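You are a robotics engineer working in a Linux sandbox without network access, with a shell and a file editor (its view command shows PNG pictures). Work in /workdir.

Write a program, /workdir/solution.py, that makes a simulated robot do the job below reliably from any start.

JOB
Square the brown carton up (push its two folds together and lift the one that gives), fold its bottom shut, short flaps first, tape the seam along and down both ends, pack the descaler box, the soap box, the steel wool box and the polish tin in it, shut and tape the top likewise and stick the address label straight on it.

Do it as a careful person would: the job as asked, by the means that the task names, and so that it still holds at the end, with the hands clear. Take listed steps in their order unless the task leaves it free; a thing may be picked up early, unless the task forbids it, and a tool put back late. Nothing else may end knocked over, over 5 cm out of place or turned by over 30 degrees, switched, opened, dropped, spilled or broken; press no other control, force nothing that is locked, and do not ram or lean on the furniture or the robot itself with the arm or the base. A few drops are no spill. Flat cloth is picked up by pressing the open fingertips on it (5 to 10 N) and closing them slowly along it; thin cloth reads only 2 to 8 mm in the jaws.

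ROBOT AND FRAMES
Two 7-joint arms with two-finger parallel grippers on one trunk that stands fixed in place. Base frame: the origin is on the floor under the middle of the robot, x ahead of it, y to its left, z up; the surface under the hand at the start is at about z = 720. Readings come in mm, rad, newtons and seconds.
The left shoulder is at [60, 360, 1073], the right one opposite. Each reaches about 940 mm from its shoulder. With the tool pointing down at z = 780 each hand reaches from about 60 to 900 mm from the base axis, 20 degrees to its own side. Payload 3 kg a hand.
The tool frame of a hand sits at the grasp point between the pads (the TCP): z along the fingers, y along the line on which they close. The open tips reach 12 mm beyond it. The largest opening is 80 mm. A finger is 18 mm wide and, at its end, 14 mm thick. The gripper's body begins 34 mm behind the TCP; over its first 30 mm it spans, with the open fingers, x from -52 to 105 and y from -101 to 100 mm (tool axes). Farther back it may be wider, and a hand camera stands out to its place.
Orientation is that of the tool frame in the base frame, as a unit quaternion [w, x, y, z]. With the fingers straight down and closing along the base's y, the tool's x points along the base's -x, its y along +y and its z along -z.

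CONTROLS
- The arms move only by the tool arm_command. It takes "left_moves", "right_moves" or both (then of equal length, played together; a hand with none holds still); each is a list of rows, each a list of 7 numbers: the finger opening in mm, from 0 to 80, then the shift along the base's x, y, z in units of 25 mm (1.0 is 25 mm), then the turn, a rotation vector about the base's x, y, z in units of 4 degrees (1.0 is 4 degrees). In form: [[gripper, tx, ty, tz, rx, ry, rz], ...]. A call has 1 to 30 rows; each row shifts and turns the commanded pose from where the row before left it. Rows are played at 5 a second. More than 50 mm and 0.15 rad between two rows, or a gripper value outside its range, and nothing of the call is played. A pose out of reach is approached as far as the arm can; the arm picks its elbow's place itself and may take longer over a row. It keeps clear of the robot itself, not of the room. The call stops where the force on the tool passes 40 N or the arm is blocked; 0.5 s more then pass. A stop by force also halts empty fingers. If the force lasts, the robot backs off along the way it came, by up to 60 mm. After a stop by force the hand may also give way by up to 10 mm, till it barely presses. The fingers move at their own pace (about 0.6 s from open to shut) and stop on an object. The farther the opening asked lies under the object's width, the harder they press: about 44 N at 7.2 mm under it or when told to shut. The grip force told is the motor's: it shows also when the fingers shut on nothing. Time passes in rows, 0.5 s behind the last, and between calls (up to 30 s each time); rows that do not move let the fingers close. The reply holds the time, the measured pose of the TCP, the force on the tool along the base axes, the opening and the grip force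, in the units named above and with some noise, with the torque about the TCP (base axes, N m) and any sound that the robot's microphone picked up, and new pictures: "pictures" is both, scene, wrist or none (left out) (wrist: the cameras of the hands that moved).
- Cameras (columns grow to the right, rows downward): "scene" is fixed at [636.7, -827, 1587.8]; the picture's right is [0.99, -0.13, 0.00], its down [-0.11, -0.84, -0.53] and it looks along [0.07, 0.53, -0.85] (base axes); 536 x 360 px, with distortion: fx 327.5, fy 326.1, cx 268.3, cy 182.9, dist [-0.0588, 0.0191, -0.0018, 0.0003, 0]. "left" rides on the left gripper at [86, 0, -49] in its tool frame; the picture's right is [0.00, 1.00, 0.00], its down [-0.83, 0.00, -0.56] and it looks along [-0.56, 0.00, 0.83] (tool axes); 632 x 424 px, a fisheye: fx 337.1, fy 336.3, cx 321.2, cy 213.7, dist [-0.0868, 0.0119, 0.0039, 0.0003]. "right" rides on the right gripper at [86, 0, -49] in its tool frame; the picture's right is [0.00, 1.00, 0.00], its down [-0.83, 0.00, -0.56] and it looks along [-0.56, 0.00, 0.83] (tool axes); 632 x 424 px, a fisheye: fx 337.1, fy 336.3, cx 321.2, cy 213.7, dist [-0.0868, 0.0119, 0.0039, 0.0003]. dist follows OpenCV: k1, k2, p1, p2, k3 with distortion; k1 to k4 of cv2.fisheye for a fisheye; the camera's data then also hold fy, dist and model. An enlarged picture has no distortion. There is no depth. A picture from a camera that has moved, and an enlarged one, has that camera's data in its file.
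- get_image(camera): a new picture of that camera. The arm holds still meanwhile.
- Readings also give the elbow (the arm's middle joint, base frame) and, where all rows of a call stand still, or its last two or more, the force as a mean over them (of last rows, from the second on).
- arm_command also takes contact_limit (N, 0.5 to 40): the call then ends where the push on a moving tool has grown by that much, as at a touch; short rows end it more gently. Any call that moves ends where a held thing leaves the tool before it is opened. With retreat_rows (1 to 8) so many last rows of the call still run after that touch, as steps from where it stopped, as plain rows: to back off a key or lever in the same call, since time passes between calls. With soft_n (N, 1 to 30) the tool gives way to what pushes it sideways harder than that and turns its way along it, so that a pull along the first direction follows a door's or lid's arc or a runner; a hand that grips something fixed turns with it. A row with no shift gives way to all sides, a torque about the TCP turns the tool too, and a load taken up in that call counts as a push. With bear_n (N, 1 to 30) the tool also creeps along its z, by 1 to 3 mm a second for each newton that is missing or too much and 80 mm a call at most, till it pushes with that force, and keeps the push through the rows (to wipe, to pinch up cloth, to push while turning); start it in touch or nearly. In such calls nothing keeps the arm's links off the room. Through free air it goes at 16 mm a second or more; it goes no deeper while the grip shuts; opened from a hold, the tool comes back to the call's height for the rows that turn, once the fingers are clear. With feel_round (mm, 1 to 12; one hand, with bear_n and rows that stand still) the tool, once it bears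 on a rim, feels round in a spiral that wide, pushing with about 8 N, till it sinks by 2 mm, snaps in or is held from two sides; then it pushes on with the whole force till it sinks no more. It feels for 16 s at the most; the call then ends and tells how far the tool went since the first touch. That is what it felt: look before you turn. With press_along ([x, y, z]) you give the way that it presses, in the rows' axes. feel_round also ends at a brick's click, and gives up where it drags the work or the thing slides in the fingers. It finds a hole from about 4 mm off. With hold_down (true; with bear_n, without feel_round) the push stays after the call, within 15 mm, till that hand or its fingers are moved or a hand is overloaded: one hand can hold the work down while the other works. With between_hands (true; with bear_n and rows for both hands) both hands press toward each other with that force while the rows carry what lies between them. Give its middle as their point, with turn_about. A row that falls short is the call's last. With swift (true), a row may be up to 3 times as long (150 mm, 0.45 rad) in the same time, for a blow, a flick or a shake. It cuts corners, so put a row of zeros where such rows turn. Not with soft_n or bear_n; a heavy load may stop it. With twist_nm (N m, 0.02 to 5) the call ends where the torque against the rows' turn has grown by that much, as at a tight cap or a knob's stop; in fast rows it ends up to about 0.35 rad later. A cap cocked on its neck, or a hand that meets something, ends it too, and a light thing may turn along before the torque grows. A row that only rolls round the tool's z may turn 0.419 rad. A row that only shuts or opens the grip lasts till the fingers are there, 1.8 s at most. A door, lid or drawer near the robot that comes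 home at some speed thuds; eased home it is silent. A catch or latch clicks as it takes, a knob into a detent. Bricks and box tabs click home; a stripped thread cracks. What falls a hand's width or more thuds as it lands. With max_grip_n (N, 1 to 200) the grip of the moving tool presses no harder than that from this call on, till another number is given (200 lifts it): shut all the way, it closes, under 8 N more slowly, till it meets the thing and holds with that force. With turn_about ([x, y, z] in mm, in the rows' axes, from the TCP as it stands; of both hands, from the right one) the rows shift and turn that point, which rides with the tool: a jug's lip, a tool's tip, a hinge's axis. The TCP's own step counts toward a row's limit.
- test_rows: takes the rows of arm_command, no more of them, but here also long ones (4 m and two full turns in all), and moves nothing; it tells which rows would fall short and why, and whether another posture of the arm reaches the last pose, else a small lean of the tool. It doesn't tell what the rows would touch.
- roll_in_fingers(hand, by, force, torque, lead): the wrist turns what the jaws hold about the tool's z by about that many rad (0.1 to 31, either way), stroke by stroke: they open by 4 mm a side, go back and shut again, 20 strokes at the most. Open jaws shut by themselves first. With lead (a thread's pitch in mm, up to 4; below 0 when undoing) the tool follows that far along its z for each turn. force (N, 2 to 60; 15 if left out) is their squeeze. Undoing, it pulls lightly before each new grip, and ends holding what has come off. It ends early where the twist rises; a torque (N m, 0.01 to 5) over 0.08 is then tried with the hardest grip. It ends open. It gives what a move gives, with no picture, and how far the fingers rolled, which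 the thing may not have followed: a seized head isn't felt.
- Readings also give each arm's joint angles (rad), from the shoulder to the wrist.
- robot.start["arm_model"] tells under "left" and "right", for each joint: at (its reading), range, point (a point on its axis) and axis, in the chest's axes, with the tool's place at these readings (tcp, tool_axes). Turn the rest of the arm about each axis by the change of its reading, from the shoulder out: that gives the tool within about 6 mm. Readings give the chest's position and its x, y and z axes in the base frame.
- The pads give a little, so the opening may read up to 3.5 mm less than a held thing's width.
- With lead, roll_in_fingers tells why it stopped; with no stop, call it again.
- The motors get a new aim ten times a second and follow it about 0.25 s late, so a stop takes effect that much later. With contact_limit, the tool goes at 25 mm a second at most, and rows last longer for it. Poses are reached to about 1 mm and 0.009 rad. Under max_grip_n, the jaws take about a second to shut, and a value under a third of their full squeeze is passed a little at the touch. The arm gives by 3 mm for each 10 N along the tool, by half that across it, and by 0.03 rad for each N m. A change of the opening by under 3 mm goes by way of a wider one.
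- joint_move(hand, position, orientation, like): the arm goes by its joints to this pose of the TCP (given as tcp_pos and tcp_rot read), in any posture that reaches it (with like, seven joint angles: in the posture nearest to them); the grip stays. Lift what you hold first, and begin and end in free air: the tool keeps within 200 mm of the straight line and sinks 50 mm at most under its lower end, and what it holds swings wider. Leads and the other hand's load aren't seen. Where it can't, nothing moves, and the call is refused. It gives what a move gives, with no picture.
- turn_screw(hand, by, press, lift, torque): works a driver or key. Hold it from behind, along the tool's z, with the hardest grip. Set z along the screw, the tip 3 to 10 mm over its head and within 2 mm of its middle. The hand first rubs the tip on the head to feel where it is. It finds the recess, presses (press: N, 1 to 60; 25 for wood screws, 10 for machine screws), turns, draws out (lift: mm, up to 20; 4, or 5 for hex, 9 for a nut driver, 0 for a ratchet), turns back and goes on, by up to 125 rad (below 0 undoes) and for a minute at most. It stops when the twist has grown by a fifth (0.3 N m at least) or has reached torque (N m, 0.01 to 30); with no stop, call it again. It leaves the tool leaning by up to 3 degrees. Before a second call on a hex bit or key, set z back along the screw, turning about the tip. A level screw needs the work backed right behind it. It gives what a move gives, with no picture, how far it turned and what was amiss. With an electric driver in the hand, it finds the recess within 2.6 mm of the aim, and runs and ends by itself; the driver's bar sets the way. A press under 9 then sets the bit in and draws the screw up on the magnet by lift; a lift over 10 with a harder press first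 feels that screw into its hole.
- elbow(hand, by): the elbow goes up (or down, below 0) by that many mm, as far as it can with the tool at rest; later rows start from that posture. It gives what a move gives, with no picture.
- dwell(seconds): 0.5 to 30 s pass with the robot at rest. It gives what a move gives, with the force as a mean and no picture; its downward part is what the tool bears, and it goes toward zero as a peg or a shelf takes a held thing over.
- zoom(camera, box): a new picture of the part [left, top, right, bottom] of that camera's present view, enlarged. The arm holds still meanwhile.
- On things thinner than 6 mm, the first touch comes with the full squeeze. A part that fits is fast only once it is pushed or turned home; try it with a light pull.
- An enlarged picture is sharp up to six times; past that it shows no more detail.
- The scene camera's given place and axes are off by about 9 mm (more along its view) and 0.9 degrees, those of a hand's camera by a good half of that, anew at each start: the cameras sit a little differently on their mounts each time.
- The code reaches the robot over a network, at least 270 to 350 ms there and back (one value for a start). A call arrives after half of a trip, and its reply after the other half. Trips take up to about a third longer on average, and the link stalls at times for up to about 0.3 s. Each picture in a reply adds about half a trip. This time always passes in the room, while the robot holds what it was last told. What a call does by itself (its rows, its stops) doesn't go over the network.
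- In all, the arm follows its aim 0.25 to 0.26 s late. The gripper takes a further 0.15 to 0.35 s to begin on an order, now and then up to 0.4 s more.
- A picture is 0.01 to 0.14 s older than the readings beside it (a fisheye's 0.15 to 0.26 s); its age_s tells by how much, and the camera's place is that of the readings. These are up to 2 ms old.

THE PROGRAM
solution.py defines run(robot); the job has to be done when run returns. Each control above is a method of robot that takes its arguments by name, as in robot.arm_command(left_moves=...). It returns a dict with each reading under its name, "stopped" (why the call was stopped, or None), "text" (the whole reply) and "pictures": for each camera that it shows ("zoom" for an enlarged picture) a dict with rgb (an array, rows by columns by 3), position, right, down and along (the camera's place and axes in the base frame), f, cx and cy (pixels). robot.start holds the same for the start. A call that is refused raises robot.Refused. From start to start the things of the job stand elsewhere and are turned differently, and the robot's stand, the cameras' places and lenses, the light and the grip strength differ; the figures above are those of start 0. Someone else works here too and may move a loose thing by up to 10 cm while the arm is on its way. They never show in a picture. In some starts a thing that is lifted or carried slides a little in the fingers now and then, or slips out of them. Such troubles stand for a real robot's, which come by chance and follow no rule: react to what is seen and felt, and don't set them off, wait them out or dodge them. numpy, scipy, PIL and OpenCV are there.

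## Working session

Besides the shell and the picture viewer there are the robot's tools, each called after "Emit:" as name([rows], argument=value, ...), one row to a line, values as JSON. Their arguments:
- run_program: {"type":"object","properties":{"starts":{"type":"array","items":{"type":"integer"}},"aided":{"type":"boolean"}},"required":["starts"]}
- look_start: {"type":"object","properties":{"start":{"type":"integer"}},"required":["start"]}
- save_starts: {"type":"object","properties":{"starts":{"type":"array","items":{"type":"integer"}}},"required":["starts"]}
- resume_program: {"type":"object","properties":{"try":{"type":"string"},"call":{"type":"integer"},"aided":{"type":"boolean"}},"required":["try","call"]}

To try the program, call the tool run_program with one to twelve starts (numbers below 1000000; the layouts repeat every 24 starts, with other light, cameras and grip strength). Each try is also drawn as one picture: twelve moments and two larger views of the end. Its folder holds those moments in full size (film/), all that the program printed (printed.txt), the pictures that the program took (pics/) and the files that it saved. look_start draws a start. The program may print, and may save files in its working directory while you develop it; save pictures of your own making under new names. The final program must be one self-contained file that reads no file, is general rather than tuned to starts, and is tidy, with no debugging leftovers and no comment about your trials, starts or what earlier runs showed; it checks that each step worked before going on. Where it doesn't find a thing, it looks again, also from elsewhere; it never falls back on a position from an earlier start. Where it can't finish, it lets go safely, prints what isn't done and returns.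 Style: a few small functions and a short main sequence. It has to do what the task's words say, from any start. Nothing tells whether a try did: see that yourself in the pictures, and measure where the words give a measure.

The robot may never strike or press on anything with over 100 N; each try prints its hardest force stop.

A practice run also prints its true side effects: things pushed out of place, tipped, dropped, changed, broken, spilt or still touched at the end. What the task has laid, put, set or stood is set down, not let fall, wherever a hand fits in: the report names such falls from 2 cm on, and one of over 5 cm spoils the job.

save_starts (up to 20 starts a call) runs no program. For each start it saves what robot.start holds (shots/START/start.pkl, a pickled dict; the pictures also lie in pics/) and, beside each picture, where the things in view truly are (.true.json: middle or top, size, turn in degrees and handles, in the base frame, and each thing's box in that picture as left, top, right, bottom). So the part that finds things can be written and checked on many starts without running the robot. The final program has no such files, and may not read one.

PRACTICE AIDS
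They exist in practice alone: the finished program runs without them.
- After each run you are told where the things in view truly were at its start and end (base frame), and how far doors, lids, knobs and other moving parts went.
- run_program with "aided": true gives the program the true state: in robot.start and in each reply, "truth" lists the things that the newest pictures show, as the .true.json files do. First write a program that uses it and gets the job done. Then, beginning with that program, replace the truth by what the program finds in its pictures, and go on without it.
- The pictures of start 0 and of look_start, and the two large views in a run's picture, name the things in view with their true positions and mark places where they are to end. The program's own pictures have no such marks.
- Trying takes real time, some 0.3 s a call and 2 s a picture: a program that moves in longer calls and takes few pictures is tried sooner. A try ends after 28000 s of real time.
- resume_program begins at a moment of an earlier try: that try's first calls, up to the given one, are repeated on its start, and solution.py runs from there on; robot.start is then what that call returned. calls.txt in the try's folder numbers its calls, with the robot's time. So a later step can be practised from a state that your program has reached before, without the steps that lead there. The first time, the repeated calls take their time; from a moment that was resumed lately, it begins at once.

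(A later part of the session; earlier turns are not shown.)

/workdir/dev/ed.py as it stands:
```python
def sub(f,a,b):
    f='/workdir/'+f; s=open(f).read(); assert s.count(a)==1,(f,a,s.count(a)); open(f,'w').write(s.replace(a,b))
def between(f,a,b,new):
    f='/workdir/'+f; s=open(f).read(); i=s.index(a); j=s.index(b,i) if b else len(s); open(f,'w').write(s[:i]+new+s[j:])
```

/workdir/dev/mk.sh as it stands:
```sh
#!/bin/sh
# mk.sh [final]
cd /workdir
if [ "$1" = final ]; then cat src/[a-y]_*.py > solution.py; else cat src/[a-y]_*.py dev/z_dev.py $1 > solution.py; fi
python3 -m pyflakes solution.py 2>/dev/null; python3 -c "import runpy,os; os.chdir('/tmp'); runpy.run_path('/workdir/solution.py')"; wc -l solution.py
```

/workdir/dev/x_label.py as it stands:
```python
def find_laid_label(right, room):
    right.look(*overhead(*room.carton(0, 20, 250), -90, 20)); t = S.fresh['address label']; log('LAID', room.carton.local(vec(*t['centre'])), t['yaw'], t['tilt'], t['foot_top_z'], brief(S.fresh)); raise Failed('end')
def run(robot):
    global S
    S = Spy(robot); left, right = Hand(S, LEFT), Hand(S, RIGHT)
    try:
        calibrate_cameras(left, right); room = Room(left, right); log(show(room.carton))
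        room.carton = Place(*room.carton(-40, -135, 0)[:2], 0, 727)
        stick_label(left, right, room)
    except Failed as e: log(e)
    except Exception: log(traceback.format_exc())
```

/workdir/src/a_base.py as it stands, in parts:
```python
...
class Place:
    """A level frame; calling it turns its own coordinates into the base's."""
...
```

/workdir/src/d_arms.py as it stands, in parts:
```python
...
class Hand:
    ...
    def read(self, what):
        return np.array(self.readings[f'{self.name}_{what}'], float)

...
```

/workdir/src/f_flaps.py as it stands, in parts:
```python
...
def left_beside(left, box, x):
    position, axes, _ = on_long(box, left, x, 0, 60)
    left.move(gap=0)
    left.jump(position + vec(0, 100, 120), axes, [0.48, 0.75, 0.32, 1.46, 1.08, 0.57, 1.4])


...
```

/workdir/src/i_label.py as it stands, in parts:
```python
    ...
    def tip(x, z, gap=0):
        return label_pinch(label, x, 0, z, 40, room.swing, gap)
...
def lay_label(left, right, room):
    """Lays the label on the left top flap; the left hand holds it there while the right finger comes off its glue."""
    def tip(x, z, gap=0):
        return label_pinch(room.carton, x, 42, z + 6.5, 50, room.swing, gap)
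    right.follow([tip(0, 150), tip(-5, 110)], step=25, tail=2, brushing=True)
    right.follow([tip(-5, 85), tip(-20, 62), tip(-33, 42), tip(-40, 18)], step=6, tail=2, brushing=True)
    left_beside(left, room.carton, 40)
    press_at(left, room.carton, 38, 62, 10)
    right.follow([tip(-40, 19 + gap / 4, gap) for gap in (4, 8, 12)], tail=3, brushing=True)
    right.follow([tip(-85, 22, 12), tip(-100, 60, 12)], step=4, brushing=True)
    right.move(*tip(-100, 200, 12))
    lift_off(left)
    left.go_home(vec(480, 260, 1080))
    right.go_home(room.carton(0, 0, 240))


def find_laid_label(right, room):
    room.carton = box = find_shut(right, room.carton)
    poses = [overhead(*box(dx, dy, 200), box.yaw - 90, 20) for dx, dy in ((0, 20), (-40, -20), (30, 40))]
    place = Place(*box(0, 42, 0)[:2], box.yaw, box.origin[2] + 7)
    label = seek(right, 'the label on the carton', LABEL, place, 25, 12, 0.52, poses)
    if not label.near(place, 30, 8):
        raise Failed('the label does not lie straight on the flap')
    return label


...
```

Emit:
run_program(starts=[153,151,145,158,169,182], aided=true)

```text
start 153: the program ran to its end; ended at 90 s after 36 calls; force stops 0; side effects: parcel label is still touched; picture: runs/084_start153/film.png
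truly, at the start (base frame, mm): brown carton middle [755.0, -222.0, 722.0], turned -84.0 degrees; descaler box middle [737.0, 139.0, 751.0], turned -5.0 degrees; brown carton inside top [710.0, -227.0, 808.0], turned -84.0 degrees; soap box middle [627.0, 148.0, 742.0], turned -5.0 degrees; steel wool box middle [729.0, 48.0, 747.0], turned -5.0 degrees; polish tin middle [620.0, 56.0, 741.0], turned -95.0 degrees; address label middle [857.0, 102.0, 795.0], turned -89.0 degrees; orange t-shirt middle [678.0, 365.0, 751.0]; brown carton left bottom flap middle [661.0, -197.0, 729.0], turned to 0.0 degrees (shut 90.0, open 0.0); brown carton front bottom flap middle [661.0, -232.0, 722.0], turned to 0.0 degrees (shut 90.0, open 0.0); brown carton back bottom flap middle [680.0, -401.0, 732.0], turned to 0.0 degrees (shut 90.0, open 0.0); grey board middle [678.0, 99.0, 723.0], turned -95.0 degrees; brown carton left wall middle [751.0, -187.0, 729.0], turned to 2.0 degrees (shut 90.0, open 0.0); brown carton right bottom flap middle [687.0, -435.0, 725.0], turned to -0.0 degrees (shut 90.0, open 0.0); brown carton back wall middle [773.0, -391.0, 732.0], turned to 178.0 degrees (shut 90.0, open 0.0); wash basket middle [800.0, 355.0, 762.0], turned -90.0 degrees
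truly, at the end (base frame, mm): brown carton middle [755.0, -222.0, 722.0], turned -84.0 degrees; descaler box middle [738.0, 141.0, 751.0], turned -4.0 degrees; brown carton inside top [711.0, -226.0, 808.0], turned -84.0 degrees; soap box middle [627.0, 148.0, 742.0], turned -5.0 degrees; steel wool box middle [729.0, 48.0, 747.0], turned -5.0 degrees; polish tin middle [620.0, 56.0, 741.0], turned -95.0 degrees; address label middle [725.0, -317.0, 751.0], turned -90.0 degrees; brown carton back bottom flap middle [680.0, -401.0, 732.0], turned to 0.0 degrees (shut 90.0, open 0.0); brown carton front bottom flap middle [662.0, -232.0, 722.0], turned to 0.0 degrees (shut 90.0, open 0.0); brown carton back wall middle [773.0, -390.0, 732.0], turned to 178.0 degrees (shut 90.0, open 0.0); brown carton right bottom flap middle [688.0, -435.0, 725.0], turned to -0.0 degrees (shut 90.0, open 0.0); brown carton left bottom flap middle [662.0, -196.0, 729.0], turned to 0.0 degrees (shut 90.0, open 0.0); brown carton left wall middle [751.0, -187.0, 729.0], turned to 2.0 degrees (shut 90.0, open 0.0); brown carton left top flap middle [841.0, -177.0, 729.0], turned to 0.0 degrees (shut 90.0, open 0.0); brown carton front top flap middle [848.0, -212.0, 722.0], turned to 0.0 degrees (shut 90.0, open 0.0); brown carton back top flap middle [867.0, -380.0, 732.0], turned to 0.0 degrees (shut 90.0, open 0.0)
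truly, parts that move: brown carton left bottom flap turns from 90 (shut) to 0 (open) degrees: 0 at the start, 0 to 0 on the way, 0 at the end; brown carton front bottom flap turns from 90 (shut) to 0 (open) degrees: 0 at the start, 0 to 0 on the way, 0 at the end; brown carton back bottom flap turns from 90 (shut) to 0 (open) degrees: 0 at the start, 0 to 0 on the way, 0 at the end; brown carton left wall turns from 90 (shut) to 0 (open) degrees: 2 at the start, 2 to 2 on the way, 2 at the end; brown carton right bottom flap turns from 90 (shut) to 0 (open) degrees: -0 at the start, -0 to -0 on the way, -0 at the end; brown carton back wall turns from 90 (shut) to 0 (open) degrees: 178 at the start, 178 to 178 on the way, 178 at the end; brown carton back top flap turns from 90 (shut) to 0 (open) degrees: 0 at the start, 0 to 0 on the way, 0 at the end; brown carton right top flap turns from 90 (shut) to 0 (open) degrees: -0 at the start, -0 to -0 on the way, -0 at the end

start 151: the program ran to its end; ended at 91 s after 36 calls; force stops 0; side effects: parcel label is still touched; picture: runs/084_start151/film.png
truly, at the start (base frame, mm): brown carton middle [705.0, -239.0, 722.0], turned -106.0 degrees; descaler box middle [736.0, 135.0, 751.0], turned -3.0 degrees; brown carton inside top [662.0, -227.0, 808.0], turned -106.0 degrees; soap box middle [627.0, 141.0, 742.0], turned -3.0 degrees; steel wool box middle [731.0, 43.0, 747.0], turned -3.0 degrees; polish tin middle [621.0, 50.0, 741.0], turned -93.0 degrees; address label middle [863.0, 94.0, 795.0], turned -87.0 degrees; brown carton back bottom flap middle [569.0, -377.0, 732.0], turned to 0.0 degrees (shut 90.0, open 0.0); brown carton right bottom flap middle [563.0, -412.0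, 725.0], turned to -0.0 degrees (shut 90.0, open 0.0); brown carton front bottom flap middle [614.0, -214.0, 722.0], turned to 0.0 degrees (shut 90.0, open 0.0); brown carton left bottom flap middle [628.0, -181.0, 729.0], turned to 0.0 degrees (shut 90.0, open 0.0); brown carton back wall middle [659.0, -403.0, 732.0], turned to 178.0 degrees (shut 90.0, open 0.0); brown carton left wall middle [714.0, -205.0, 729.0], turned to 2.0 degrees (shut 90.0, open 0.0); grey board middle [679.0, 93.0, 723.0], turned -93.0 degrees; brown carton back top flap middle [749.0, -428.0, 732.0], turned to 0.0 degrees (shut 90.0, open 0.0); brown carton front top flap middle [795.0, -264.0, 722.0], turned to 0.0 degrees (shut 90.0, open 0.0)
truly, at the end (base frame, mm): brown carton middle [705.0, -239.0, 722.0], turned -106.0 degrees; descaler box middle [737.0, 135.0, 751.0], turned -3.0 degrees; brown carton inside top [662.0, -227.0, 808.0], turned -106.0 degrees; soap box middle [627.0, 141.0, 742.0], turned -3.0 degrees; steel wool box middle [775.0, 31.0, 747.0], turned -25.0 degrees; polish tin middle [621.0, 50.0, 741.0], turned -93.0 degrees; address label middle [625.0, -313.0, 752.0], turned -91.0 degrees; brown carton back bottom flap middle [568.0, -378.0, 732.0], turned to 0.0 degrees (shut 90.0, open 0.0); brown carton left wall middle [714.0, -205.0, 729.0], turned to 2.0 degrees (shut 90.0, open 0.0); brown carton front bottom flap middle [614.0, -214.0, 722.0], turned to 0.0 degrees (shut 90.0, open 0.0); brown carton left bottom flap middle [628.0, -181.0, 729.0], turned to 0.0 degrees (shut 90.0, open 0.0); brown carton back wall middle [659.0, -403.0, 732.0], turned to 178.0 degrees (shut 90.0, open 0.0); brown carton front top flap middle [795.0, -265.0, 722.0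], turned to 0.0 degrees (shut 90.0, open 0.0); brown carton left top flap middle [801.0, -230.0, 729.0], turned to 0.0 degrees (shut 90.0, open 0.0); brown carton back top flap middle [749.0, -428.0, 732.0], turned to 0.0 degrees (shut 90.0, open 0.0); blue tape gun middle [724.0, -642.0, 749.0], turned 16.0 degrees
truly, parts that move: brown carton back bottom flap turns from 90 (shut) to 0 (open) degrees: 0 at the start, 0 to 0 on the way, 0 at the end; brown carton right bottom flap turns from 90 (shut) to 0 (open) degrees: -0 at the start, -0 to -0 on the way, -0 at the end; brown carton front bottom flap turns from 90 (shut) to 0 (open) degrees: 0 at the start, 0 to 0 on the way, 0 at the end; brown carton left bottom flap turns from 90 (shut) to 0 (open) degrees: 0 at the start, 0 to 0 on the way, 0 at the end; brown carton back wall turns from 90 (shut) to 0 (open) degrees: 178 at the start, 178 to 178 on the way, 178 at the end; brown carton left wall turns from 90 (shut) to 0 (open) degrees: 2 at the start, 2 to 2 on the way, 2 at the end; brown carton back top flap turns from 90 (shut) to 0 (open) degrees: 0 at the start, 0 to 0 on the way, 0 at the end; brown carton front top flap turns from 90 (shut) to 0 (open) degrees: 0 at the start, 0 to 0 on the way, 0 at the end

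start 145: the program ran to its end; ended at 92 s after 36 calls; force stops 0; side effects: parcel label is still touched; picture: runs/084_start145/film.png
truly, at the start (base frame, mm): brown carton middle [688.0, -225.0, 722.0], turned -89.0 degrees; descaler box middle [615.0, -31.0, 751.0], turned -170.0 degrees; brown carton inside top [644.0, -226.0, 809.0], turned -89.0 degrees; soap box middle [723.0, -12.0, 742.0], turned -170.0 degrees; steel wool box middle [599.0, 60.0, 747.0], turned -170.0 degrees; polish tin middle [708.0, 79.0, 741.0], turned 100.0 degrees; address label middle [858.0, 61.0, 795.0], turned -79.0 degrees; grey board middle [661.0, 23.0, 723.0], turned 100.0 degrees; orange t-shirt middle [678.0, 315.0, 751.0]; brown carton front bottom flap middle [595.0, -227.0, 722.0], turned to -0.0 degrees (shut 90.0, open 0.0); brown carton left bottom flap middle [598.0, -192.0, 729.0], turned to 0.1 degrees (shut 90.0, open 0.0); brown carton back bottom flap middle [598.0, -397.0, 732.0], turned to 0.1 degrees (shut 90.0, open 0.0); wash basket middle [800.0, 305.0, 762.0], turned -90.0 degrees; label feeder middle [883.0, 67.0, 757.0], turned -79.0 degrees; brown carton left wall middle [688.0, -190.0, 729.0], turned to 2.0 degrees (shut 90.0, open 0.0); brown carton back wall middle [692.0, -395.0, 732.0], turned to 178.0 degrees (shut 90.0, open 0.0)
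truly, at the end (base frame, mm): brown carton middle [688.0, -226.0, 722.0], turned -89.0 degrees; descaler box middle [615.0, -31.0, 751.0], turned -170.0 degrees; brown carton inside top [643.0, -226.0, 808.0], turned -89.0 degrees; soap box middle [736.0, -10.0, 742.0], turned -171.0 degrees; steel wool box middle [599.0, 60.0, 747.0], turned -170.0 degrees; polish tin middle [708.0, 79.0, 741.0], turned 100.0 degrees; address label middle [645.0, -317.0, 751.0], turned -91.0 degrees; brown carton back bottom flap middle [598.0, -397.0, 732.0], turned to 0.1 degrees (shut 90.0, open 0.0); brown carton front bottom flap middle [594.0, -227.0, 722.0], turned to 0.0 degrees (shut 90.0, open 0.0); brown carton left wall middle [687.0, -190.0, 729.0], turned to 2.0 degrees (shut 90.0, open 0.0); brown carton back wall middle [691.0, -395.0, 732.0], turned to 178.0 degrees (shut 90.0, open 0.0); brown carton front top flap middle [782.0, -224.0, 722.0], turned to 0.0 degrees (shut 90.0, open 0.0); brown carton left bottom flap middle [597.0, -192.0, 729.0], turned to 0.1 degrees (shut 90.0, open 0.0); brown carton left top flap middle [777.0, -189.0, 729.0], turned to 0.1 degrees (shut 90.0, open 0.0); brown carton back top flap middle [785.0, -393.0, 732.0], turned to 0.1 degrees (shut 90.0, open 0.0); grey board middle [661.0, 23.0, 723.0], turned 100.0 degrees
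truly, parts that move: brown carton front bottom flap turns from 90 (shut) to 0 (open) degrees: -0 at the start, -0 to -0 on the way, 0 at the end; brown carton left bottom flap turns from 90 (shut) to 0 (open) degrees: 0.1 at the start, 0.1 to 0.1 on the way, 0.1 at the end; brown carton back bottom flap turns from 90 (shut) to 0 (open) degrees: 0.1 at the start, 0.1 to 0.1 on the way, 0.1 at the end; brown carton left wall turns from 90 (shut) to 0 (open) degrees: 2 at the start, 2 to 2 on the way, 2 at the end; brown carton back wall turns from 90 (shut) to 0 (open) degrees: 178 at the start, 178 to 178 on the way, 178 at the end; brown carton back top flap turns from 90 (shut) to 0 (open) degrees: 0.1 at the start, 0.1 to 0.1 on the way, 0.1 at the end; brown carton front top flap turns from 90 (shut) to 0 (open) degrees: -0 at the start, -0 to -0 on the way, 0 at the end; brown carton left top flap turns from 90 (shut) to 0 (open) degrees: 0.1 at the start, 0.1 to 0.1 on the way, 0.1 at the end

start 158: the program ran to its end; ended at 90 s after 36 calls; force stops 0; side effects: parcel label is still touched; picture: runs/084_start158/film.png
truly, at the start (base frame, mm): brown carton middle [657.0, -255.0, 722.0], turned -89.0 degrees; descaler box middle [663.0, -60.0, 751.0], turned -166.0 degrees; brown carton inside top [612.0, -256.0, 808.0], turned -89.0 degrees; soap box middle [770.0, -34.0, 742.0], turned -166.0 degrees; steel wool box middle [641.0, 29.0, 747.0], turned -166.0 degrees; polish tin middle [748.0, 55.0, 741.0], turned 104.0 degrees; address label middle [892.0, 43.0, 795.0], turned -87.0 degrees; brown carton back bottom flap middle [565.0, -426.0, 732.0], turned to 0.0 degrees (shut 90.0, open 0.0); brown carton front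 bottom flap middle [563.0, -257.0, 722.0], turned to 0.0 degrees (shut 90.0, open 0.0); brown carton left bottom flap middle [567.0, -221.0, 729.0], turned to 0.0 degrees (shut 90.0, open 0.0); orange t-shirt middle [678.0, 315.0, 751.0]; brown carton back wall middle [659.0, -425.0, 732.0], turned to 178.0 degrees (shut 90.0, open 0.0); grey board middle [705.0, -3.0, 723.0], turned 104.0 degrees; brown carton left wall middle [657.0, -220.0, 729.0], turned to 2.0 degrees (shut 90.0, open 0.0); wash basket middle [800.0, 305.0, 762.0], turned -90.0 degrees; brown carton back top flap middle [753.0, -424.0, 732.0], turned to 0.0 degrees (shut 90.0, open 0.0)
truly, at the end (base frame, mm): brown carton middle [656.0, -255.0, 722.0], turned -89.0 degrees; descaler box middle [663.0, -60.0, 751.0], turned -166.0 degrees; brown carton inside top [612.0, -255.0, 808.0], turned -89.0 degrees; soap box middle [770.0, -34.0, 742.0], turned -166.0 degrees; steel wool box middle [640.0, 29.0, 747.0], turned -166.0 degrees; polish tin middle [767.0, 58.0, 741.0], turned 104.0 degrees; address label middle [615.0, -346.0, 751.0], turned -90.0 degrees; brown carton back bottom flap middle [564.0, -426.0, 732.0], turned to 0.0 degrees (shut 90.0, open 0.0); brown carton front bottom flap middle [563.0, -256.0, 722.0], turned to 0.0 degrees (shut 90.0, open 0.0); brown carton left wall middle [656.0, -220.0, 729.0], turned to 2.0 degrees (shut 90.0, open 0.0); brown carton back wall middle [658.0, -425.0, 732.0], turned to 178.0 degrees (shut 90.0, open 0.0); brown carton front top flap middle [750.0, -254.0, 722.0], turned to 0.0 degrees (shut 90.0, open 0.0); brown carton left bottom flap middle [566.0, -221.0, 729.0], turned to 0.0 degrees (shut 90.0, open 0.0); brown carton left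 top flap middle [746.0, -219.0, 729.0], turned to 0.0 degrees (shut 90.0, open 0.0); brown carton back top flap middle [752.0, -424.0, 732.0], turned to 0.0 degrees (shut 90.0, open 0.0); grey board middle [705.0, -3.0, 723.0], turned 104.0 degrees
truly, parts that move: brown carton back bottom flap turns from 90 (shut) to 0 (open) degrees: 0 at the start, 0 to 0 on the way, 0 at the end; brown carton front bottom flap turns from 90 (shut) to 0 (open) degrees: 0 at the start, 0 to 0 on the way, 0 at the end; brown carton left bottom flap turns from 90 (shut) to 0 (open) degrees: 0 at the start, 0 to 0 on the way, 0 at the end; brown carton back wall turns from 90 (shut) to 0 (open) degrees: 178 at the start, 178 to 178 on the way, 178 at the end; brown carton left wall turns from 90 (shut) to 0 (open) degrees: 2 at the start, 2 to 2 on the way, 2 at the end; brown carton back top flap turns from 90 (shut) to 0 (open) degrees: 0 at the start, 0 to 0 on the way, 0 at the end; brown carton front top flap turns from 90 (shut) to 0 (open) degrees: 0 at the start, 0 to 0 on the way, 0 at the end; brown carton left top flap turns from 90 (shut) to 0 (open) degrees: 0 at the start, 0 to 0 on the way, 0 at the end

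start 169: the program ran to its end; ended at 91 s after 36 calls; force stops 0; side effects: parcel label is still touched; picture: runs/084_start169/film.png
truly, at the start (base frame, mm): brown carton middle [688.0, -225.0, 722.0], turned -89.0 degrees; descaler box middle [615.0, -31.0, 751.0], turned -170.0 degrees; brown carton inside top [644.0, -226.0, 809.0], turned -89.0 degrees; soap box middle [723.0, -12.0, 742.0], turned -170.0 degrees; steel wool box middle [599.0, 60.0, 747.0], turned -170.0 degrees; polish tin middle [708.0, 79.0, 741.0], turned 100.0 degrees; address label middle [858.0, 61.0, 795.0], turned -79.0 degrees; brown carton front bottom flap middle [595.0, -227.0, 722.0], turned to -0.0 degrees (shut 90.0, open 0.0); brown carton left bottom flap middle [598.0, -192.0, 729.0], turned to 0.1 degrees (shut 90.0, open 0.0); brown carton back bottom flap middle [598.0, -397.0, 732.0], turned to 0.1 degrees (shut 90.0, open 0.0); orange t-shirt middle [678.0, 315.0, 751.0]; brown carton right bottom flap middle [603.0, -432.0, 725.0], turned to -0.0 degrees (shut 90.0, open 0.0); brown carton left wall middle [688.0, -190.0, 729.0], turned to 2.0 degrees (shut 90.0, open 0.0); brown carton back wall middle [692.0, -395.0, 732.0], turned to 178.0 degrees (shut 90.0, open 0.0); grey board middle [661.0, 23.0, 723.0], turned 100.0 degrees; brown carton right wall middle [693.0, -430.0, 725.0], turned to 2.0 degrees (shut 90.0, open 0.0)
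truly, at the end (base frame, mm): brown carton middle [687.0, -224.0, 722.0], turned -89.0 degrees; descaler box middle [615.0, -31.0, 751.0], turned -170.0 degrees; brown carton inside top [643.0, -225.0, 808.0], turned -89.0 degrees; soap box middle [723.0, -12.0, 742.0], turned -170.0 degrees; steel wool box middle [599.0, 60.0, 747.0], turned -170.0 degrees; polish tin middle [708.0, 79.0, 741.0], turned 100.0 degrees; address label middle [648.0, -316.0, 751.0], turned -90.0 degrees; brown carton back bottom flap middle [597.0, -396.0, 732.0], turned to 0.1 degrees (shut 90.0, open 0.0); brown carton front bottom flap middle [594.0, -226.0, 722.0], turned to 0.0 degrees (shut 90.0, open 0.0); brown carton left wall middle [687.0, -189.0, 729.0], turned to 2.0 degrees (shut 90.0, open 0.0); brown carton right bottom flap middle [602.0, -431.0, 725.0], turned to -0.0 degrees (shut 90.0, open 0.0); brown carton back wall middle [691.0, -394.0, 732.0], turned to 178.0 degrees (shut 90.0, open 0.0); brown carton front top flap middle [781.0, -222.0, 722.0], turned to 0.0 degrees (shut 90.0, open 0.0); brown carton left bottom flap middle [597.0, -191.0, 729.0], turned to 0.1 degrees (shut 90.0, open 0.0); brown carton left top flap middle [777.0, -187.0, 729.0], turned to 0.1 degrees (shut 90.0, open 0.0); brown carton right wall middle [692.0, -430.0, 725.0], turned to 2.0 degrees (shut 90.0, open 0.0)
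truly, parts that move: brown carton front bottom flap turns from 90 (shut) to 0 (open) degrees: -0 at the start, -0 to -0 on the way, 0 at the end; brown carton left bottom flap turns from 90 (shut) to 0 (open) degrees: 0.1 at the start, 0.1 to 0.1 on the way, 0.1 at the end; brown carton back bottom flap turns from 90 (shut) to 0 (open) degrees: 0.1 at the start, 0.1 to 0.1 on the way, 0.1 at the end; brown carton right bottom flap turns from 90 (shut) to 0 (open) degrees: -0 at the start, -0 to -0 on the way, -0 at the end; brown carton left wall turns from 90 (shut) to 0 (open) degrees: 2 at the start, 2 to 2 on the way, 2 at the end; brown carton back wall turns from 90 (shut) to 0 (open) degrees: 178 at the start, 178 to 178 on the way, 178 at the end; brown carton right wall turns from 90 (shut) to 0 (open) degrees: 2 at the start, 2 to 2 on the way, 2 at the end; brown carton back top flap turns from 90 (shut) to 0 (open) degrees: 0.1 at the start, 0.1 to 0.1 on the way, 0.1 at the end

start 182: the program ran to its end; ended at 92 s after 36 calls; force stops 0; side effects: parcel label is still touched; picture: runs/084_start182/film.png
truly, at the start (base frame, mm): brown carton middle [657.0, -255.0, 722.0], turned -89.0 degrees; descaler box middle [663.0, -60.0, 751.0], turned -166.0 degrees; brown carton inside top [612.0, -256.0, 808.0], turned -89.0 degrees; soap box middle [770.0, -34.0, 742.0], turned -166.0 degrees; steel wool box middle [641.0, 29.0, 747.0], turned -166.0 degrees; polish tin middle [748.0, 55.0, 741.0], turned 104.0 degrees; address label middle [892.0, 43.0, 795.0], turned -87.0 degrees; brown carton left bottom flap middle [567.0, -221.0, 729.0], turned to 0.0 degrees (shut 90.0, open 0.0); brown carton front bottom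 flap middle [563.0, -257.0, 722.0], turned to 0.0 degrees (shut 90.0, open 0.0); brown carton back bottom flap middle [565.0, -426.0, 732.0], turned to 0.0 degrees (shut 90.0, open 0.0); brown carton left wall middle [657.0, -220.0, 729.0], turned to 2.0 degrees (shut 90.0, open 0.0); brown carton right bottom flap middle [570.0, -461.0, 725.0], turned to -0.0 degrees (shut 90.0, open 0.0); brown carton back wall middle [659.0, -425.0, 732.0], turned to 178.0 degrees (shut 90.0, open 0.0); brown carton right wall middle [659.0, -461.0, 725.0], turned to 2.0 degrees (shut 90.0, open 0.0); orange t-shirt middle [678.0, 315.0, 751.0]; brown carton left top flap middle [747.0, -219.0, 729.0], turned to 0.0 degrees (shut 90.0, open 0.0)
truly, at the end (base frame, mm): brown carton middle [657.0, -255.0, 722.0], turned -89.0 degrees; descaler box middle [663.0, -60.0, 751.0], turned -166.0 degrees; brown carton inside top [612.0, -256.0, 808.0], turned -89.0 degrees; soap box middle [770.0, -34.0, 742.0], turned -166.0 degrees; steel wool box middle [641.0, 29.0, 747.0], turned -166.0 degrees; polish tin middle [751.0, 56.0, 741.0], turned 104.0 degrees; address label middle [612.0, -344.0, 751.0], turned -90.0 degrees; brown carton back bottom flap middle [565.0, -427.0, 732.0], turned to 0.0 degrees (shut 90.0, open 0.0); brown carton front bottom flap middle [563.0, -257.0, 722.0], turned to 0.0 degrees (shut 90.0, open 0.0); brown carton left wall middle [656.0, -220.0, 729.0], turned to 2.0 degrees (shut 90.0, open 0.0); brown carton right bottom flap middle [570.0, -462.0, 725.0], turned to -0.0 degrees (shut 90.0, open 0.0); brown carton back wall middle [659.0, -425.0, 732.0], turned to 178.0 degrees (shut 90.0, open 0.0); brown carton front top flap middle [751.0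, -254.0, 722.0], turned to 0.0 degrees (shut 90.0, open 0.0); brown carton left bottom flap middle [567.0, -221.0, 729.0], turned to 0.0 degrees (shut 90.0, open 0.0); brown carton left top flap middle [746.0, -219.0, 729.0], turned to 0.0 degrees (shut 90.0, open 0.0); brown carton right wall middle [660.0, -461.0, 725.0], turned to 2.0 degrees (shut 90.0, open 0.0)
truly, parts that move: brown carton left bottom flap turns from 90 (shut) to 0 (open) degrees: 0 at the start, 0 to 0 on the way, 0 at the end; brown carton front bottom flap turns from 90 (shut) to 0 (open) degrees: 0 at the start, 0 to 0 on the way, 0 at the end; brown carton back bottom flap turns from 90 (shut) to 0 (open) degrees: 0 at the start, 0 to 0 on the way, 0 at the end; brown carton left wall turns from 90 (shut) to 0 (open) degrees: 2 at the start, 2 to 2 on the way, 2 at the end; brown carton right bottom flap turns from 90 (shut) to 0 (open) degrees: -0 at the start, -0 to -0 on the way, -0 at the end; brown carton back wall turns from 90 (shut) to 0 (open) degrees: 178 at the start, 178 to 178 on the way, 178 at the end; brown carton right wall turns from 90 (shut) to 0 (open) degrees: 2 at the start, 2 to 2 on the way, 2 at the end; brown carton left top flap turns from 90 (shut) to 0 (open) degrees: 0 at the start, 0 to 0 on the way, 0 at the end
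```

```bash
cd /workdir && for f in runs/084*/log.txt; do echo "## $f"; awk '/peel_label/,0' $f | sed -e 's/ M\[[^]]*\]//g' -e 's/  */ /g' -e "s/'//g" -e 's/stick_label.//' -e 's/^[0-9]* [0-9]*s //' | grep -v "brightness\| label\|lift_off" | cut -c1-150 | tr '\n' '|' | sed -e 's/[a-z_/]*:[0-9]* //g'; echo; done
```

```text
## runs/084_start145/log.txt
r[657,1,1022] F[0,0,0] g80.4 | ERR(-0.6,-0.8/0.4)|r[662,-221,1039] F[0,0,0] g39.8 |J r[701,-198,1003] F[0,0,0] g39.8 q[0.4,0.3,-0.1,2.1,-1.5,0.4,0.3] |r[767,41,805] F[0,0,2] g39.8 |r[819,53,806] F[0,0,0] g39.8 |r[819,51,816] F[-2,-1,0] g0.4 |r[787,46,872] F[0,0,1] g0.4 |r[743,37,944] F[1,0,0] g0.4 |r[639,-318,852] F[-1,1,0] g0.4 |r[602,-319,761] F[0,0,0] g0.4 |l[480,260,1080] F[0,0,1] g0.0 |J l[691,-97,929] F[0,1,0] g0.0 q[0.3,0.8,0.3,1.5,1.0,0.7,1.3] |l[691,-95,950] F[0,0,0] g0.0 |l[689,-257,806] F[0,0,-1] g0.0 q[0.6,1.5,0.2,0.5,0.8,0.7,1.7] TXT [left hand out of reach, approached as far as the arm ro|left hand out of reach, approached as far as the arm row 9 (row 9the arm is stretched; short by 5.0 mm and 0.0 rad)|
## runs/084_start151/log.txt
r[662,34,1019] F[0,0,0] g80.1 | ERR(-2.0,-0.6/0.4)|r[659,-220,1042] F[-1,0,-1] g40.0 |J r[701,-197,1003] F[0,0,0] g40.0 q[0.4,0.3,-0.1,2.1,-1.5,0.4,0.3] |r[770,87,808] F[0,0,1] g40.0 |r[819,91,805] F[0,0,1] g40.0 |r[821,91,816] F[-1,1,0] g0.2 |r[790,89,873] F[0,1,0] g0.2 |r[744,86,944] F[0,-1,0] g0.2 |r[618,-313,853] F[0,1,0] g0.2 |r[583,-314,761] F[0,0,0] g0.2 |l[480,260,1080] F[0,0,0] g0.0 |J l[670,-92,929] F[0,0,0] g0.0 q[0.4,0.7,0.2,1.6,1.1,0.7,1.3] |l[670,-92,952] F[0,0,1] g0.0 |l[668,-275,786] F[0,0,-1] g0.0 q[0.7,1.6,0.1,0.4,0.8,0.7,1.7] TXT [left hand out of reach, approached as far as the arm ro|left hand out of reach, approached as far as the arm row 11 (row 11the arm is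 stretched; short by 26.0 mm and 0.0 rad)|
## runs/084_start153/log.txt
r[658,44,1020] F[0,-1,0] g79.6 | ERR(0.0,0.4/0.0)|r[659,-220,1039] F[-1,1,-1] g40.1 |J r[701,-198,1003] F[0,0,0] g40.1 q[0.3,0.3,-0.1,2.1,-1.5,0.4,0.3] |r[765,101,806] F[-1,0,0] g40.1 |r[817,102,806] F[0,0,0] g40.1 |r[816,102,818] F[0,1,1] g0.7 |r[786,101,872] F[-1,0,1] g0.7 |r[740,102,942] F[-1,0,1] g0.7 |r[716,-315,853] F[0,1,-1] g0.7 |r[681,-316,761] F[0,0,0] g0.7 |l[480,260,1080] F[0,0,0] g0.1 |J l[769,-93,929] F[-1,0,-1] g0.1 q[0.3,1.0,0.3,1.1,0.7,0.8,1.5] |l[768,-94,951] F[1,0,-1] g0.1 |l[766,-167,885] F[0,0,-1] g0.1 q[0.4,1.4,0.3,0.4,0.6,0.9,1.7] TXT [left hand out of reach, approached as far as the arm ro|left hand out of reach, approached as far as the arm row 5 (row 5the arm is stretched; short by 25.0 mm and 0.0 rad)|
## runs/084_start158/log.txt
r[695,-19,1020] F[1,0,0] g79.9 | ERR(0.8,-0.4/0.0)|r[656,-217,1040] F[0,1,0] g40.0 |J r[701,-197,1002] F[0,0,-1] g40.0 q[0.4,0.3,-0.1,2.1,-1.5,0.4,0.3] |r[799,39,806] F[0,0,3] g40.0 |r[853,40,806] F[0,0,2] g40.0 |r[852,40,817] F[1,0,0] g0.1 |r[822,40,873] F[-1,1,0] g0.1 |r[776,38,943] F[0,0,0] g0.1 |r[606,-348,852] F[0,0,0] g0.1 |r[572,-346,761] F[1,-1,0] g0.1 |l[480,260,1080] F[-1,0,0] g0.2 |J l[659,-126,929] F[0,-1,1] g0.2 q[0.4,0.7,0.2,1.6,1.1,0.7,1.3] |l[659,-124,951] F[0,0,1] g0.2 |l[656,-293,801] F[-1,0,-1] g0.2 q[0.7,1.5,0.2,0.5,0.8,0.7,1.7] TXT [left hand out of reach, approached as far as the arm r|left hand out of reach, approached as far as the arm row 10 (row 10the arm is stretched; short by 21.0 mm and 0.0 rad)|
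## runs/084_start169/log.txt
r[656,2,1020] F[0,-1,-1] g80.0 | ERR(-0.2,0.8/0.4)|r[660,-222,1040] F[0,1,0] g39.8 |J r[701,-197,1003] F[0,0,1] g39.8 q[0.4,0.3,-0.1,2.1,-1.5,0.3,0.3] |r[768,43,807] F[0,0,0] g39.8 |r[817,54,805] F[-1,1,0] g39.8 |r[818,54,817] F[0,1,0] g0.5 |r[788,48,872] F[0,0,0] g0.5 |r[743,39,943] F[1,0,1] g0.5 |r[637,-314,853] F[-1,0,1] g0.5 |r[604,-316,761] F[0,0,-1] g0.5 |l[480,260,1080] F[0,0,-1] g0.0 |J l[691,-94,929] F[-1,1,-1] g0.0 q[0.3,0.8,0.2,1.5,1.0,0.7,1.3] |l[691,-94,951] F[0,-2,0] g0.0 |l[688,-258,802] F[1,0,-1] g0.0 q[0.6,1.5,0.3,0.5,0.6,0.7,1.7] TXT [left hand out of reach, approached as far as the arm ro|left hand out of reach, approached as far as the arm row 10 (row 10the arm is stretched; short by 25.0 mm and 0.0 rad)|
## runs/084_start182/log.txt
r[689,-18,1020] F[0,0,0] g80.0 | ERR(-1.2,-1.2/0.0)|r[661,-221,1041] F[0,1,-1] g40.4 |J r[701,-198,1003] F[1,0,1] g40.4 q[0.4,0.3,-0.1,2.1,-1.5,0.4,0.3] |r[799,37,807] F[0,0,1] g40.4 |r[851,40,807] F[0,0,-1] g40.4 |r[850,39,816] F[-2,0,-1] g0.5 |r[820,38,871] F[0,0,0] g0.5 |r[774,36,943] F[0,0,0] g0.5 |r[604,-346,854] F[0,0,0] g0.5 |r[569,-346,760] F[0,-1,0] g0.5 |l[480,260,1080] F[-1,0,0] g0.0 |J l[657,-125,929] F[0,0,0] g0.0 q[0.4,0.7,0.3,1.6,1.1,0.6,1.3] |l[657,-125,952] F[0,0,0] g0.0 |l[656,-292,797] F[0,1,-1] g0.0 q[0.7,1.5,0.2,0.5,0.8,0.7,1.7] TXT [left hand out of reach, approached as far as the arm ro|left hand out of reach, approached as far as the arm row 10 (row 10the arm is stretched; short by 20.0 mm and 0.0 rad)|
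```

```bash
cd /workdir && python3 - <<'E'
exec(open('dev/ed.py').read())
f='src/i_label.py'
sub(f,"[tip(0, 150), tip(-5, 110)]","[tip(-20, 150), tip(-25, 110)]")
sub(f,"[tip(-5, 85), tip(-20, 62), tip(-33, 42), tip(-40, 18)]","[tip(-25, 85), tip(-40, 62), tip(-53, 42), tip(-60, 18)]")
sub(f,"left_beside(left, room.carton, 40)","left_beside(left, room.carton, 20)")
sub(f,"room.carton, 38, 62, 10)","room.carton, 18, 62, 10)")
sub(f,"tip(-40, 19 + gap / 4, gap)","tip(-60, 19 + gap / 4, gap)")
sub(f,"[tip(-85, 22, 12), tip(-100, 60, 12)]","[tip(-105, 22, 12), tip(-120, 60, 12)]")
sub(f,"tip(-100, 200, 12)","tip(-110, 200, 12)")
sub(f,"place = Place(*box(0, 42, 0)[:2]","place = Place(*box(-26, 42, 0)[:2]")
sub('dev/x_label.py',"Place(*room.carton(-40, -135, 0)[:2], 0, 727)","Place(room.carton.origin[0]-30, -255, 0, 725)")
E
sh dev/mk.sh dev/x_label.py
```

```text
1617 solution.py
```

Emit:
run_program(starts=[145,158,169,182], aided=true)

```text
start 145: the program ran to its end; ended at 116 s after 46 calls; force stops 0; side effects: none; picture: runs/085_start145/film.png
truly, at the start (base frame, mm): brown carton middle [688.0, -225.0, 722.0], turned -89.0 degrees; descaler box middle [615.0, -31.0, 751.0], turned -170.0 degrees; brown carton inside top [644.0, -226.0, 809.0], turned -89.0 degrees; soap box middle [723.0, -12.0, 742.0], turned -170.0 degrees; steel wool box middle [599.0, 60.0, 747.0], turned -170.0 degrees; polish tin middle [708.0, 79.0, 741.0], turned 100.0 degrees; address label middle [858.0, 61.0, 795.0], turned -79.0 degrees; grey board middle [661.0, 23.0, 723.0], turned 100.0 degrees; orange t-shirt middle [678.0, 315.0, 751.0]; brown carton front bottom flap middle [595.0, -227.0, 722.0], turned to -0.0 degrees (shut 90.0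, open 0.0); brown carton left bottom flap middle [598.0, -192.0, 729.0], turned to 0.1 degrees (shut 90.0, open 0.0); brown carton back bottom flap middle [598.0, -397.0, 732.0], turned to 0.1 degrees (shut 90.0, open 0.0); wash basket middle [800.0, 305.0, 762.0], turned -90.0 degrees; label feeder middle [883.0, 67.0, 757.0], turned -79.0 degrees; brown carton left wall middle [688.0, -190.0, 729.0], turned to 2.0 degrees (shut 90.0, open 0.0); brown carton back wall middle [692.0, -395.0, 732.0], turned to 178.0 degrees (shut 90.0, open 0.0)
truly, at the end (base frame, mm): brown carton middle [689.0, -226.0, 722.0], turned -89.0 degrees; descaler box middle [615.0, -31.0, 751.0], turned -170.0 degrees; brown carton inside top [644.0, -227.0, 808.0], turned -89.0 degrees; soap box middle [724.0, -12.0, 742.0], turned -169.0 degrees; steel wool box middle [599.0, 60.0, 747.0], turned -170.0 degrees; polish tin middle [708.0, 79.0, 741.0], turned 100.0 degrees; address label middle [624.0, -215.0, 731.0], turned -90.0 degrees; brown carton left wall middle [688.0, -191.0, 729.0], turned to 2.0 degrees (shut 90.0, open 0.0); brown carton left bottom flap middle [598.0, -193.0, 729.0], turned to 0.1 degrees (shut 90.0, open 0.0); brown carton front bottom flap middle [595.0, -228.0, 722.0], turned to 0.0 degrees (shut 90.0, open 0.0); brown carton left top flap middle [778.0, -189.0, 729.0], turned to 0.1 degrees (shut 90.0, open 0.0); brown carton front top flap middle [783.0, -224.0, 722.0], turned to 0.0 degrees (shut 90.0, open 0.0); brown carton back wall middle [692.0, -396.0, 732.0], turned to 178.0 degrees (shut 90.0, open 0.0); brown carton back bottom flap middle [598.0, -398.0, 732.0], turned to 0.1 degrees (shut 90.0, open 0.0); brown carton back top flap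 middle [786.0, -394.0, 732.0], turned to 0.1 degrees (shut 90.0, open 0.0); grey board middle [661.0, 23.0, 723.0], turned 100.0 degrees
truly, parts that move: brown carton front bottom flap turns from 90 (shut) to 0 (open) degrees: -0 at the start, -0 to -0 on the way, 0 at the end; brown carton left bottom flap turns from 90 (shut) to 0 (open) degrees: 0.1 at the start, 0.1 to 0.1 on the way, 0.1 at the end; brown carton back bottom flap turns from 90 (shut) to 0 (open) degrees: 0.1 at the start, 0.1 to 0.1 on the way, 0.1 at the end; brown carton left wall turns from 90 (shut) to 0 (open) degrees: 2 at the start, 2 to 2 on the way, 2 at the end; brown carton back wall turns from 90 (shut) to 0 (open) degrees: 178 at the start, 178 to 178 on the way, 178 at the end; brown carton back top flap turns from 90 (shut) to 0 (open) degrees: 0.1 at the start, 0.1 to 0.1 on the way, 0.1 at the end; brown carton front top flap turns from 90 (shut) to 0 (open) degrees: -0 at the start, -0 to -0 on the way, 0 at the end; brown carton left top flap turns from 90 (shut) to 0 (open) degrees: 0.1 at the start, 0.1 to 0.1 on the way, 0.1 at the end

start 158: the program ran to its end; ended at 119 s after 50 calls; force stops 0; side effects: none; picture: runs/085_start158/film.png
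truly, at the start (base frame, mm): brown carton middle [657.0, -255.0, 722.0], turned -89.0 degrees; descaler box middle [663.0, -60.0, 751.0], turned -166.0 degrees; brown carton inside top [612.0, -256.0, 808.0], turned -89.0 degrees; soap box middle [770.0, -34.0, 742.0], turned -166.0 degrees; steel wool box middle [641.0, 29.0, 747.0], turned -166.0 degrees; polish tin middle [748.0, 55.0, 741.0], turned 104.0 degrees; address label middle [892.0, 43.0, 795.0], turned -87.0 degrees; brown carton back bottom flap middle [565.0, -426.0, 732.0], turned to 0.0 degrees (shut 90.0, open 0.0); brown carton front bottom flap middle [563.0, -257.0, 722.0], turned to 0.0 degrees (shut 90.0, open 0.0); brown carton left bottom flap middle [567.0, -221.0, 729.0], turned to 0.0 degrees (shut 90.0, open 0.0); orange t-shirt middle [678.0, 315.0, 751.0]; brown carton back wall middle [659.0, -425.0, 732.0], turned to 178.0 degrees (shut 90.0, open 0.0); grey board middle [705.0, -3.0, 723.0], turned 104.0 degrees; brown carton left wall middle [657.0, -220.0, 729.0], turned to 2.0 degrees (shut 90.0, open 0.0); wash basket middle [800.0, 305.0, 762.0], turned -90.0 degrees; brown carton back top flap middle [753.0, -424.0, 732.0], turned to 0.0 degrees (shut 90.0, open 0.0)
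truly, at the end (base frame, mm): brown carton middle [657.0, -255.0, 722.0], turned -89.0 degrees; descaler box middle [663.0, -58.0, 751.0], turned -169.0 degrees; brown carton inside top [612.0, -256.0, 808.0], turned -89.0 degrees; soap box middle [770.0, -34.0, 742.0], turned -166.0 degrees; steel wool box middle [641.0, 29.0, 747.0], turned -166.0 degrees; polish tin middle [753.0, 57.0, 741.0], turned 104.0 degrees; address label middle [600.0, -215.0, 731.0], turned -90.0 degrees; brown carton left wall middle [656.0, -220.0, 729.0], turned to 2.0 degrees (shut 90.0, open 0.0); brown carton left bottom flap middle [566.0, -222.0, 729.0], turned to -0.5 degrees (shut 90.0, open 0.0); brown carton front bottom flap middle [563.0, -257.0, 722.0], turned to 0.0 degrees (shut 90.0, open 0.0); brown carton left top flap middle [746.0, -219.0, 729.0], turned to 0.0 degrees (shut 90.0, open 0.0); brown carton front top flap middle [750.0, -254.0, 722.0], turned to 0.0 degrees (shut 90.0, open 0.0); brown carton back wall middle [659.0, -425.0, 732.0], turned to 178.0 degrees (shut 90.0, open 0.0); brown carton back bottom flap middle [565.0, -427.0, 732.0], turned to 0.0 degrees (shut 90.0, open 0.0); brown carton back top flap middle [753.0, -424.0, 732.0], turned to 0.0 degrees (shut 90.0, open 0.0); brown carton right bottom flap middle [570.0, -462.0, 725.0], turned to -0.0 degrees (shut 90.0, open 0.0)
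truly, parts that move: brown carton back bottom flap turns from 90 (shut) to 0 (open) degrees: 0 at the start, 0 to 0 on the way, 0 at the end; brown carton front bottom flap turns from 90 (shut) to 0 (open) degrees: 0 at the start, 0 to 0 on the way, 0 at the end; brown carton left bottom flap turns from 90 (shut) to 0 (open) degrees: 0 at the start, -0.5 to 0 on the way, -0.5 at the end; brown carton back wall turns from 90 (shut) to 0 (open) degrees: 178 at the start, 178 to 178 on the way, 178 at the end; brown carton left wall turns from 90 (shut) to 0 (open) degrees: 2 at the start, 2 to 2 on the way, 2 at the end; brown carton back top flap turns from 90 (shut) to 0 (open) degrees: 0 at the start, 0 to 0 on the way, 0 at the end; brown carton front top flap turns from 90 (shut) to 0 (open) degrees: 0 at the start, 0 to 0 on the way, 0 at the end; brown carton left top flap turns from 90 (shut) to 0 (open) degrees: 0 at the start, 0 to 0 on the way, 0 at the end

start 169: the program ran to its end; ended at 117 s after 46 calls; force stops 0; side effects: none; picture: runs/085_start169/film.png
truly, at the start (base frame, mm): brown carton middle [688.0, -225.0, 722.0], turned -89.0 degrees; descaler box middle [615.0, -31.0, 751.0], turned -170.0 degrees; brown carton inside top [644.0, -226.0, 809.0], turned -89.0 degrees; soap box middle [723.0, -12.0, 742.0], turned -170.0 degrees; steel wool box middle [599.0, 60.0, 747.0], turned -170.0 degrees; polish tin middle [708.0, 79.0, 741.0], turned 100.0 degrees; address label middle [858.0, 61.0, 795.0], turned -79.0 degrees; brown carton front bottom flap middle [595.0, -227.0, 722.0], turned to -0.0 degrees (shut 90.0, open 0.0); brown carton left bottom flap middle [598.0, -192.0, 729.0], turned to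 0.1 degrees (shut 90.0, open 0.0); brown carton back bottom flap middle [598.0, -397.0, 732.0], turned to 0.1 degrees (shut 90.0, open 0.0); orange t-shirt middle [678.0, 315.0, 751.0]; brown carton right bottom flap middle [603.0, -432.0, 725.0], turned to -0.0 degrees (shut 90.0, open 0.0); brown carton left wall middle [688.0, -190.0, 729.0], turned to 2.0 degrees (shut 90.0, open 0.0); brown carton back wall middle [692.0, -395.0, 732.0], turned to 178.0 degrees (shut 90.0, open 0.0); grey board middle [661.0, 23.0, 723.0], turned 100.0 degrees; brown carton right wall middle [693.0, -430.0, 725.0], turned to 2.0 degrees (shut 90.0, open 0.0)
truly, at the end (base frame, mm): brown carton middle [686.0, -226.0, 722.0], turned -89.0 degrees; descaler box middle [615.0, -31.0, 751.0], turned -170.0 degrees; brown carton inside top [642.0, -227.0, 808.0], turned -89.0 degrees; soap box middle [723.0, -12.0, 742.0], turned -170.0 degrees; steel wool box middle [599.0, 60.0, 747.0], turned -170.0 degrees; polish tin middle [708.0, 79.0, 741.0], turned 100.0 degrees; address label middle [631.0, -215.0, 732.0], turned -90.0 degrees; brown carton left wall middle [686.0, -191.0, 729.0], turned to 2.0 degrees (shut 90.0, open 0.0); brown carton left bottom flap middle [596.0, -192.0, 729.0], turned to -0.4 degrees (shut 90.0, open 0.0); brown carton front bottom flap middle [593.0, -228.0, 722.0], turned to 0.0 degrees (shut 90.0, open 0.0); brown carton left top flap middle [776.0, -189.0, 729.0], turned to 0.1 degrees (shut 90.0, open 0.0); brown carton front top flap middle [780.0, -224.0, 722.0], turned to 0.0 degrees (shut 90.0, open 0.0); brown carton back wall middle [689.0, -396.0, 732.0], turned to 178.0 degrees (shut 90.0, open 0.0); brown carton back bottom flap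 middle [596.0, -397.0, 732.0], turned to 0.1 degrees (shut 90.0, open 0.0); brown carton back top flap middle [783.0, -394.0, 732.0], turned to 0.1 degrees (shut 90.0, open 0.0); brown carton right wall middle [690.0, -431.0, 725.0], turned to 2.0 degrees (shut 90.0, open 0.0)
truly, parts that move: brown carton front bottom flap turns from 90 (shut) to 0 (open) degrees: -0 at the start, -0 to -0 on the way, 0 at the end; brown carton left bottom flap turns from 90 (shut) to 0 (open) degrees: 0.1 at the start, -0.4 to 0.1 on the way, -0.4 at the end; brown carton back bottom flap turns from 90 (shut) to 0 (open) degrees: 0.1 at the start, 0.1 to 0.1 on the way, 0.1 at the end; brown carton right bottom flap turns from 90 (shut) to 0 (open) degrees: -0 at the start, -0 to -0 on the way, -0 at the end; brown carton left wall turns from 90 (shut) to 0 (open) degrees: 2 at the start, 2 to 2.1 on the way, 2 at the end; brown carton back wall turns from 90 (shut) to 0 (open) degrees: 178 at the start, 177.9 to 178 on the way, 178 at the end; brown carton right wall turns from 90 (shut) to 0 (open) degrees: 2 at the start, 2 to 2 on the way, 2 at the end; brown carton back top flap turns from 90 (shut) to 0 (open) degrees: 0.1 at the start, 0.1 to 0.1 on the way, 0.1 at the end

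start 182: the program ran to its end; ended at 116 s after 46 calls; force stops 0; side effects: none; picture: runs/085_start182/film.png
truly, at the start (base frame, mm): brown carton middle [657.0, -255.0, 722.0], turned -89.0 degrees; descaler box middle [663.0, -60.0, 751.0], turned -166.0 degrees; brown carton inside top [612.0, -256.0, 808.0], turned -89.0 degrees; soap box middle [770.0, -34.0, 742.0], turned -166.0 degrees; steel wool box middle [641.0, 29.0, 747.0], turned -166.0 degrees; polish tin middle [748.0, 55.0, 741.0], turned 104.0 degrees; address label middle [892.0, 43.0, 795.0], turned -87.0 degrees; brown carton left bottom flap middle [567.0, -221.0, 729.0], turned to 0.0 degrees (shut 90.0, open 0.0); brown carton front bottom flap middle [563.0, -257.0, 722.0], turned to 0.0 degrees (shut 90.0, open 0.0); brown carton back bottom flap middle [565.0, -426.0, 732.0], turned to 0.0 degrees (shut 90.0, open 0.0); brown carton left wall middle [657.0, -220.0, 729.0], turned to 2.0 degrees (shut 90.0, open 0.0); brown carton right bottom flap middle [570.0, -461.0, 725.0], turned to -0.0 degrees (shut 90.0, open 0.0); brown carton back wall middle [659.0, -425.0, 732.0], turned to 178.0 degrees (shut 90.0, open 0.0); brown carton right wall middle [659.0, -461.0, 725.0], turned to 2.0 degrees (shut 90.0, open 0.0); orange t-shirt middle [678.0, 315.0, 751.0]; brown carton left top flap middle [747.0, -219.0, 729.0], turned to 0.0 degrees (shut 90.0, open 0.0)
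truly, at the end (base frame, mm): brown carton middle [653.0, -257.0, 722.0], turned -89.0 degrees; descaler box middle [663.0, -58.0, 751.0], turned -168.0 degrees; brown carton inside top [609.0, -258.0, 808.0], turned -89.0 degrees; soap box middle [770.0, -34.0, 742.0], turned -166.0 degrees; steel wool box middle [641.0, 29.0, 747.0], turned -166.0 degrees; polish tin middle [750.0, 57.0, 741.0], turned 104.0 degrees; address label middle [596.0, -214.0, 730.0], turned -91.0 degrees; brown carton left wall middle [653.0, -222.0, 729.0], turned to 2.0 degrees (shut 90.0, open 0.0); brown carton left bottom flap middle [563.0, -223.0, 729.0], turned to -0.2 degrees (shut 90.0, open 0.0); brown carton front bottom flap middle [560.0, -258.0, 722.0], turned to 0.1 degrees (shut 90.0, open 0.0); brown carton left top flap middle [743.0, -220.0, 729.0], turned to 0.0 degrees (shut 90.0, open 0.0); brown carton front top flap middle [747.0, -256.0, 722.0], turned to 0.0 degrees (shut 90.0, open 0.0); brown carton back wall middle [656.0, -427.0, 732.0], turned to 178.0 degrees (shut 90.0, open 0.0); brown carton back bottom flap middle [562.0, -428.0, 732.0], turned to 0.0 degrees (shut 90.0, open 0.0); brown carton back top flap middle [750.0, -425.0, 732.0], turned to 0.0 degrees (shut 90.0, open 0.0); brown carton right wall middle [656.0, -462.0, 725.0], turned to 2.0 degrees (shut 90.0, open 0.0)
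truly, parts that move: brown carton left bottom flap turns from 90 (shut) to 0 (open) degrees: 0 at the start, -0.2 to 0.4 on the way, -0.2 at the end; brown carton front bottom flap turns from 90 (shut) to 0 (open) degrees: 0 at the start, 0 to 0.1 on the way, 0.1 at the end; brown carton back bottom flap turns from 90 (shut) to 0 (open) degrees: 0 at the start, 0 to 0 on the way, 0 at the end; brown carton left wall turns from 90 (shut) to 0 (open) degrees: 2 at the start, 2 to 2 on the way, 2 at the end; brown carton right bottom flap turns from 90 (shut) to 0 (open) degrees: -0 at the start, -0 to -0 on the way, -0 at the end; brown carton back wall turns from 90 (shut) to 0 (open) degrees: 178 at the start, 178 to 178 on the way, 178 at the end; brown carton right wall turns from 90 (shut) to 0 (open) degrees: 2 at the start, 2 to 2 on the way, 2 at the end; brown carton left top flap turns from 90 (shut) to 0 (open) degrees: 0 at the start, 0 to 0 on the way, 0 at the end
```

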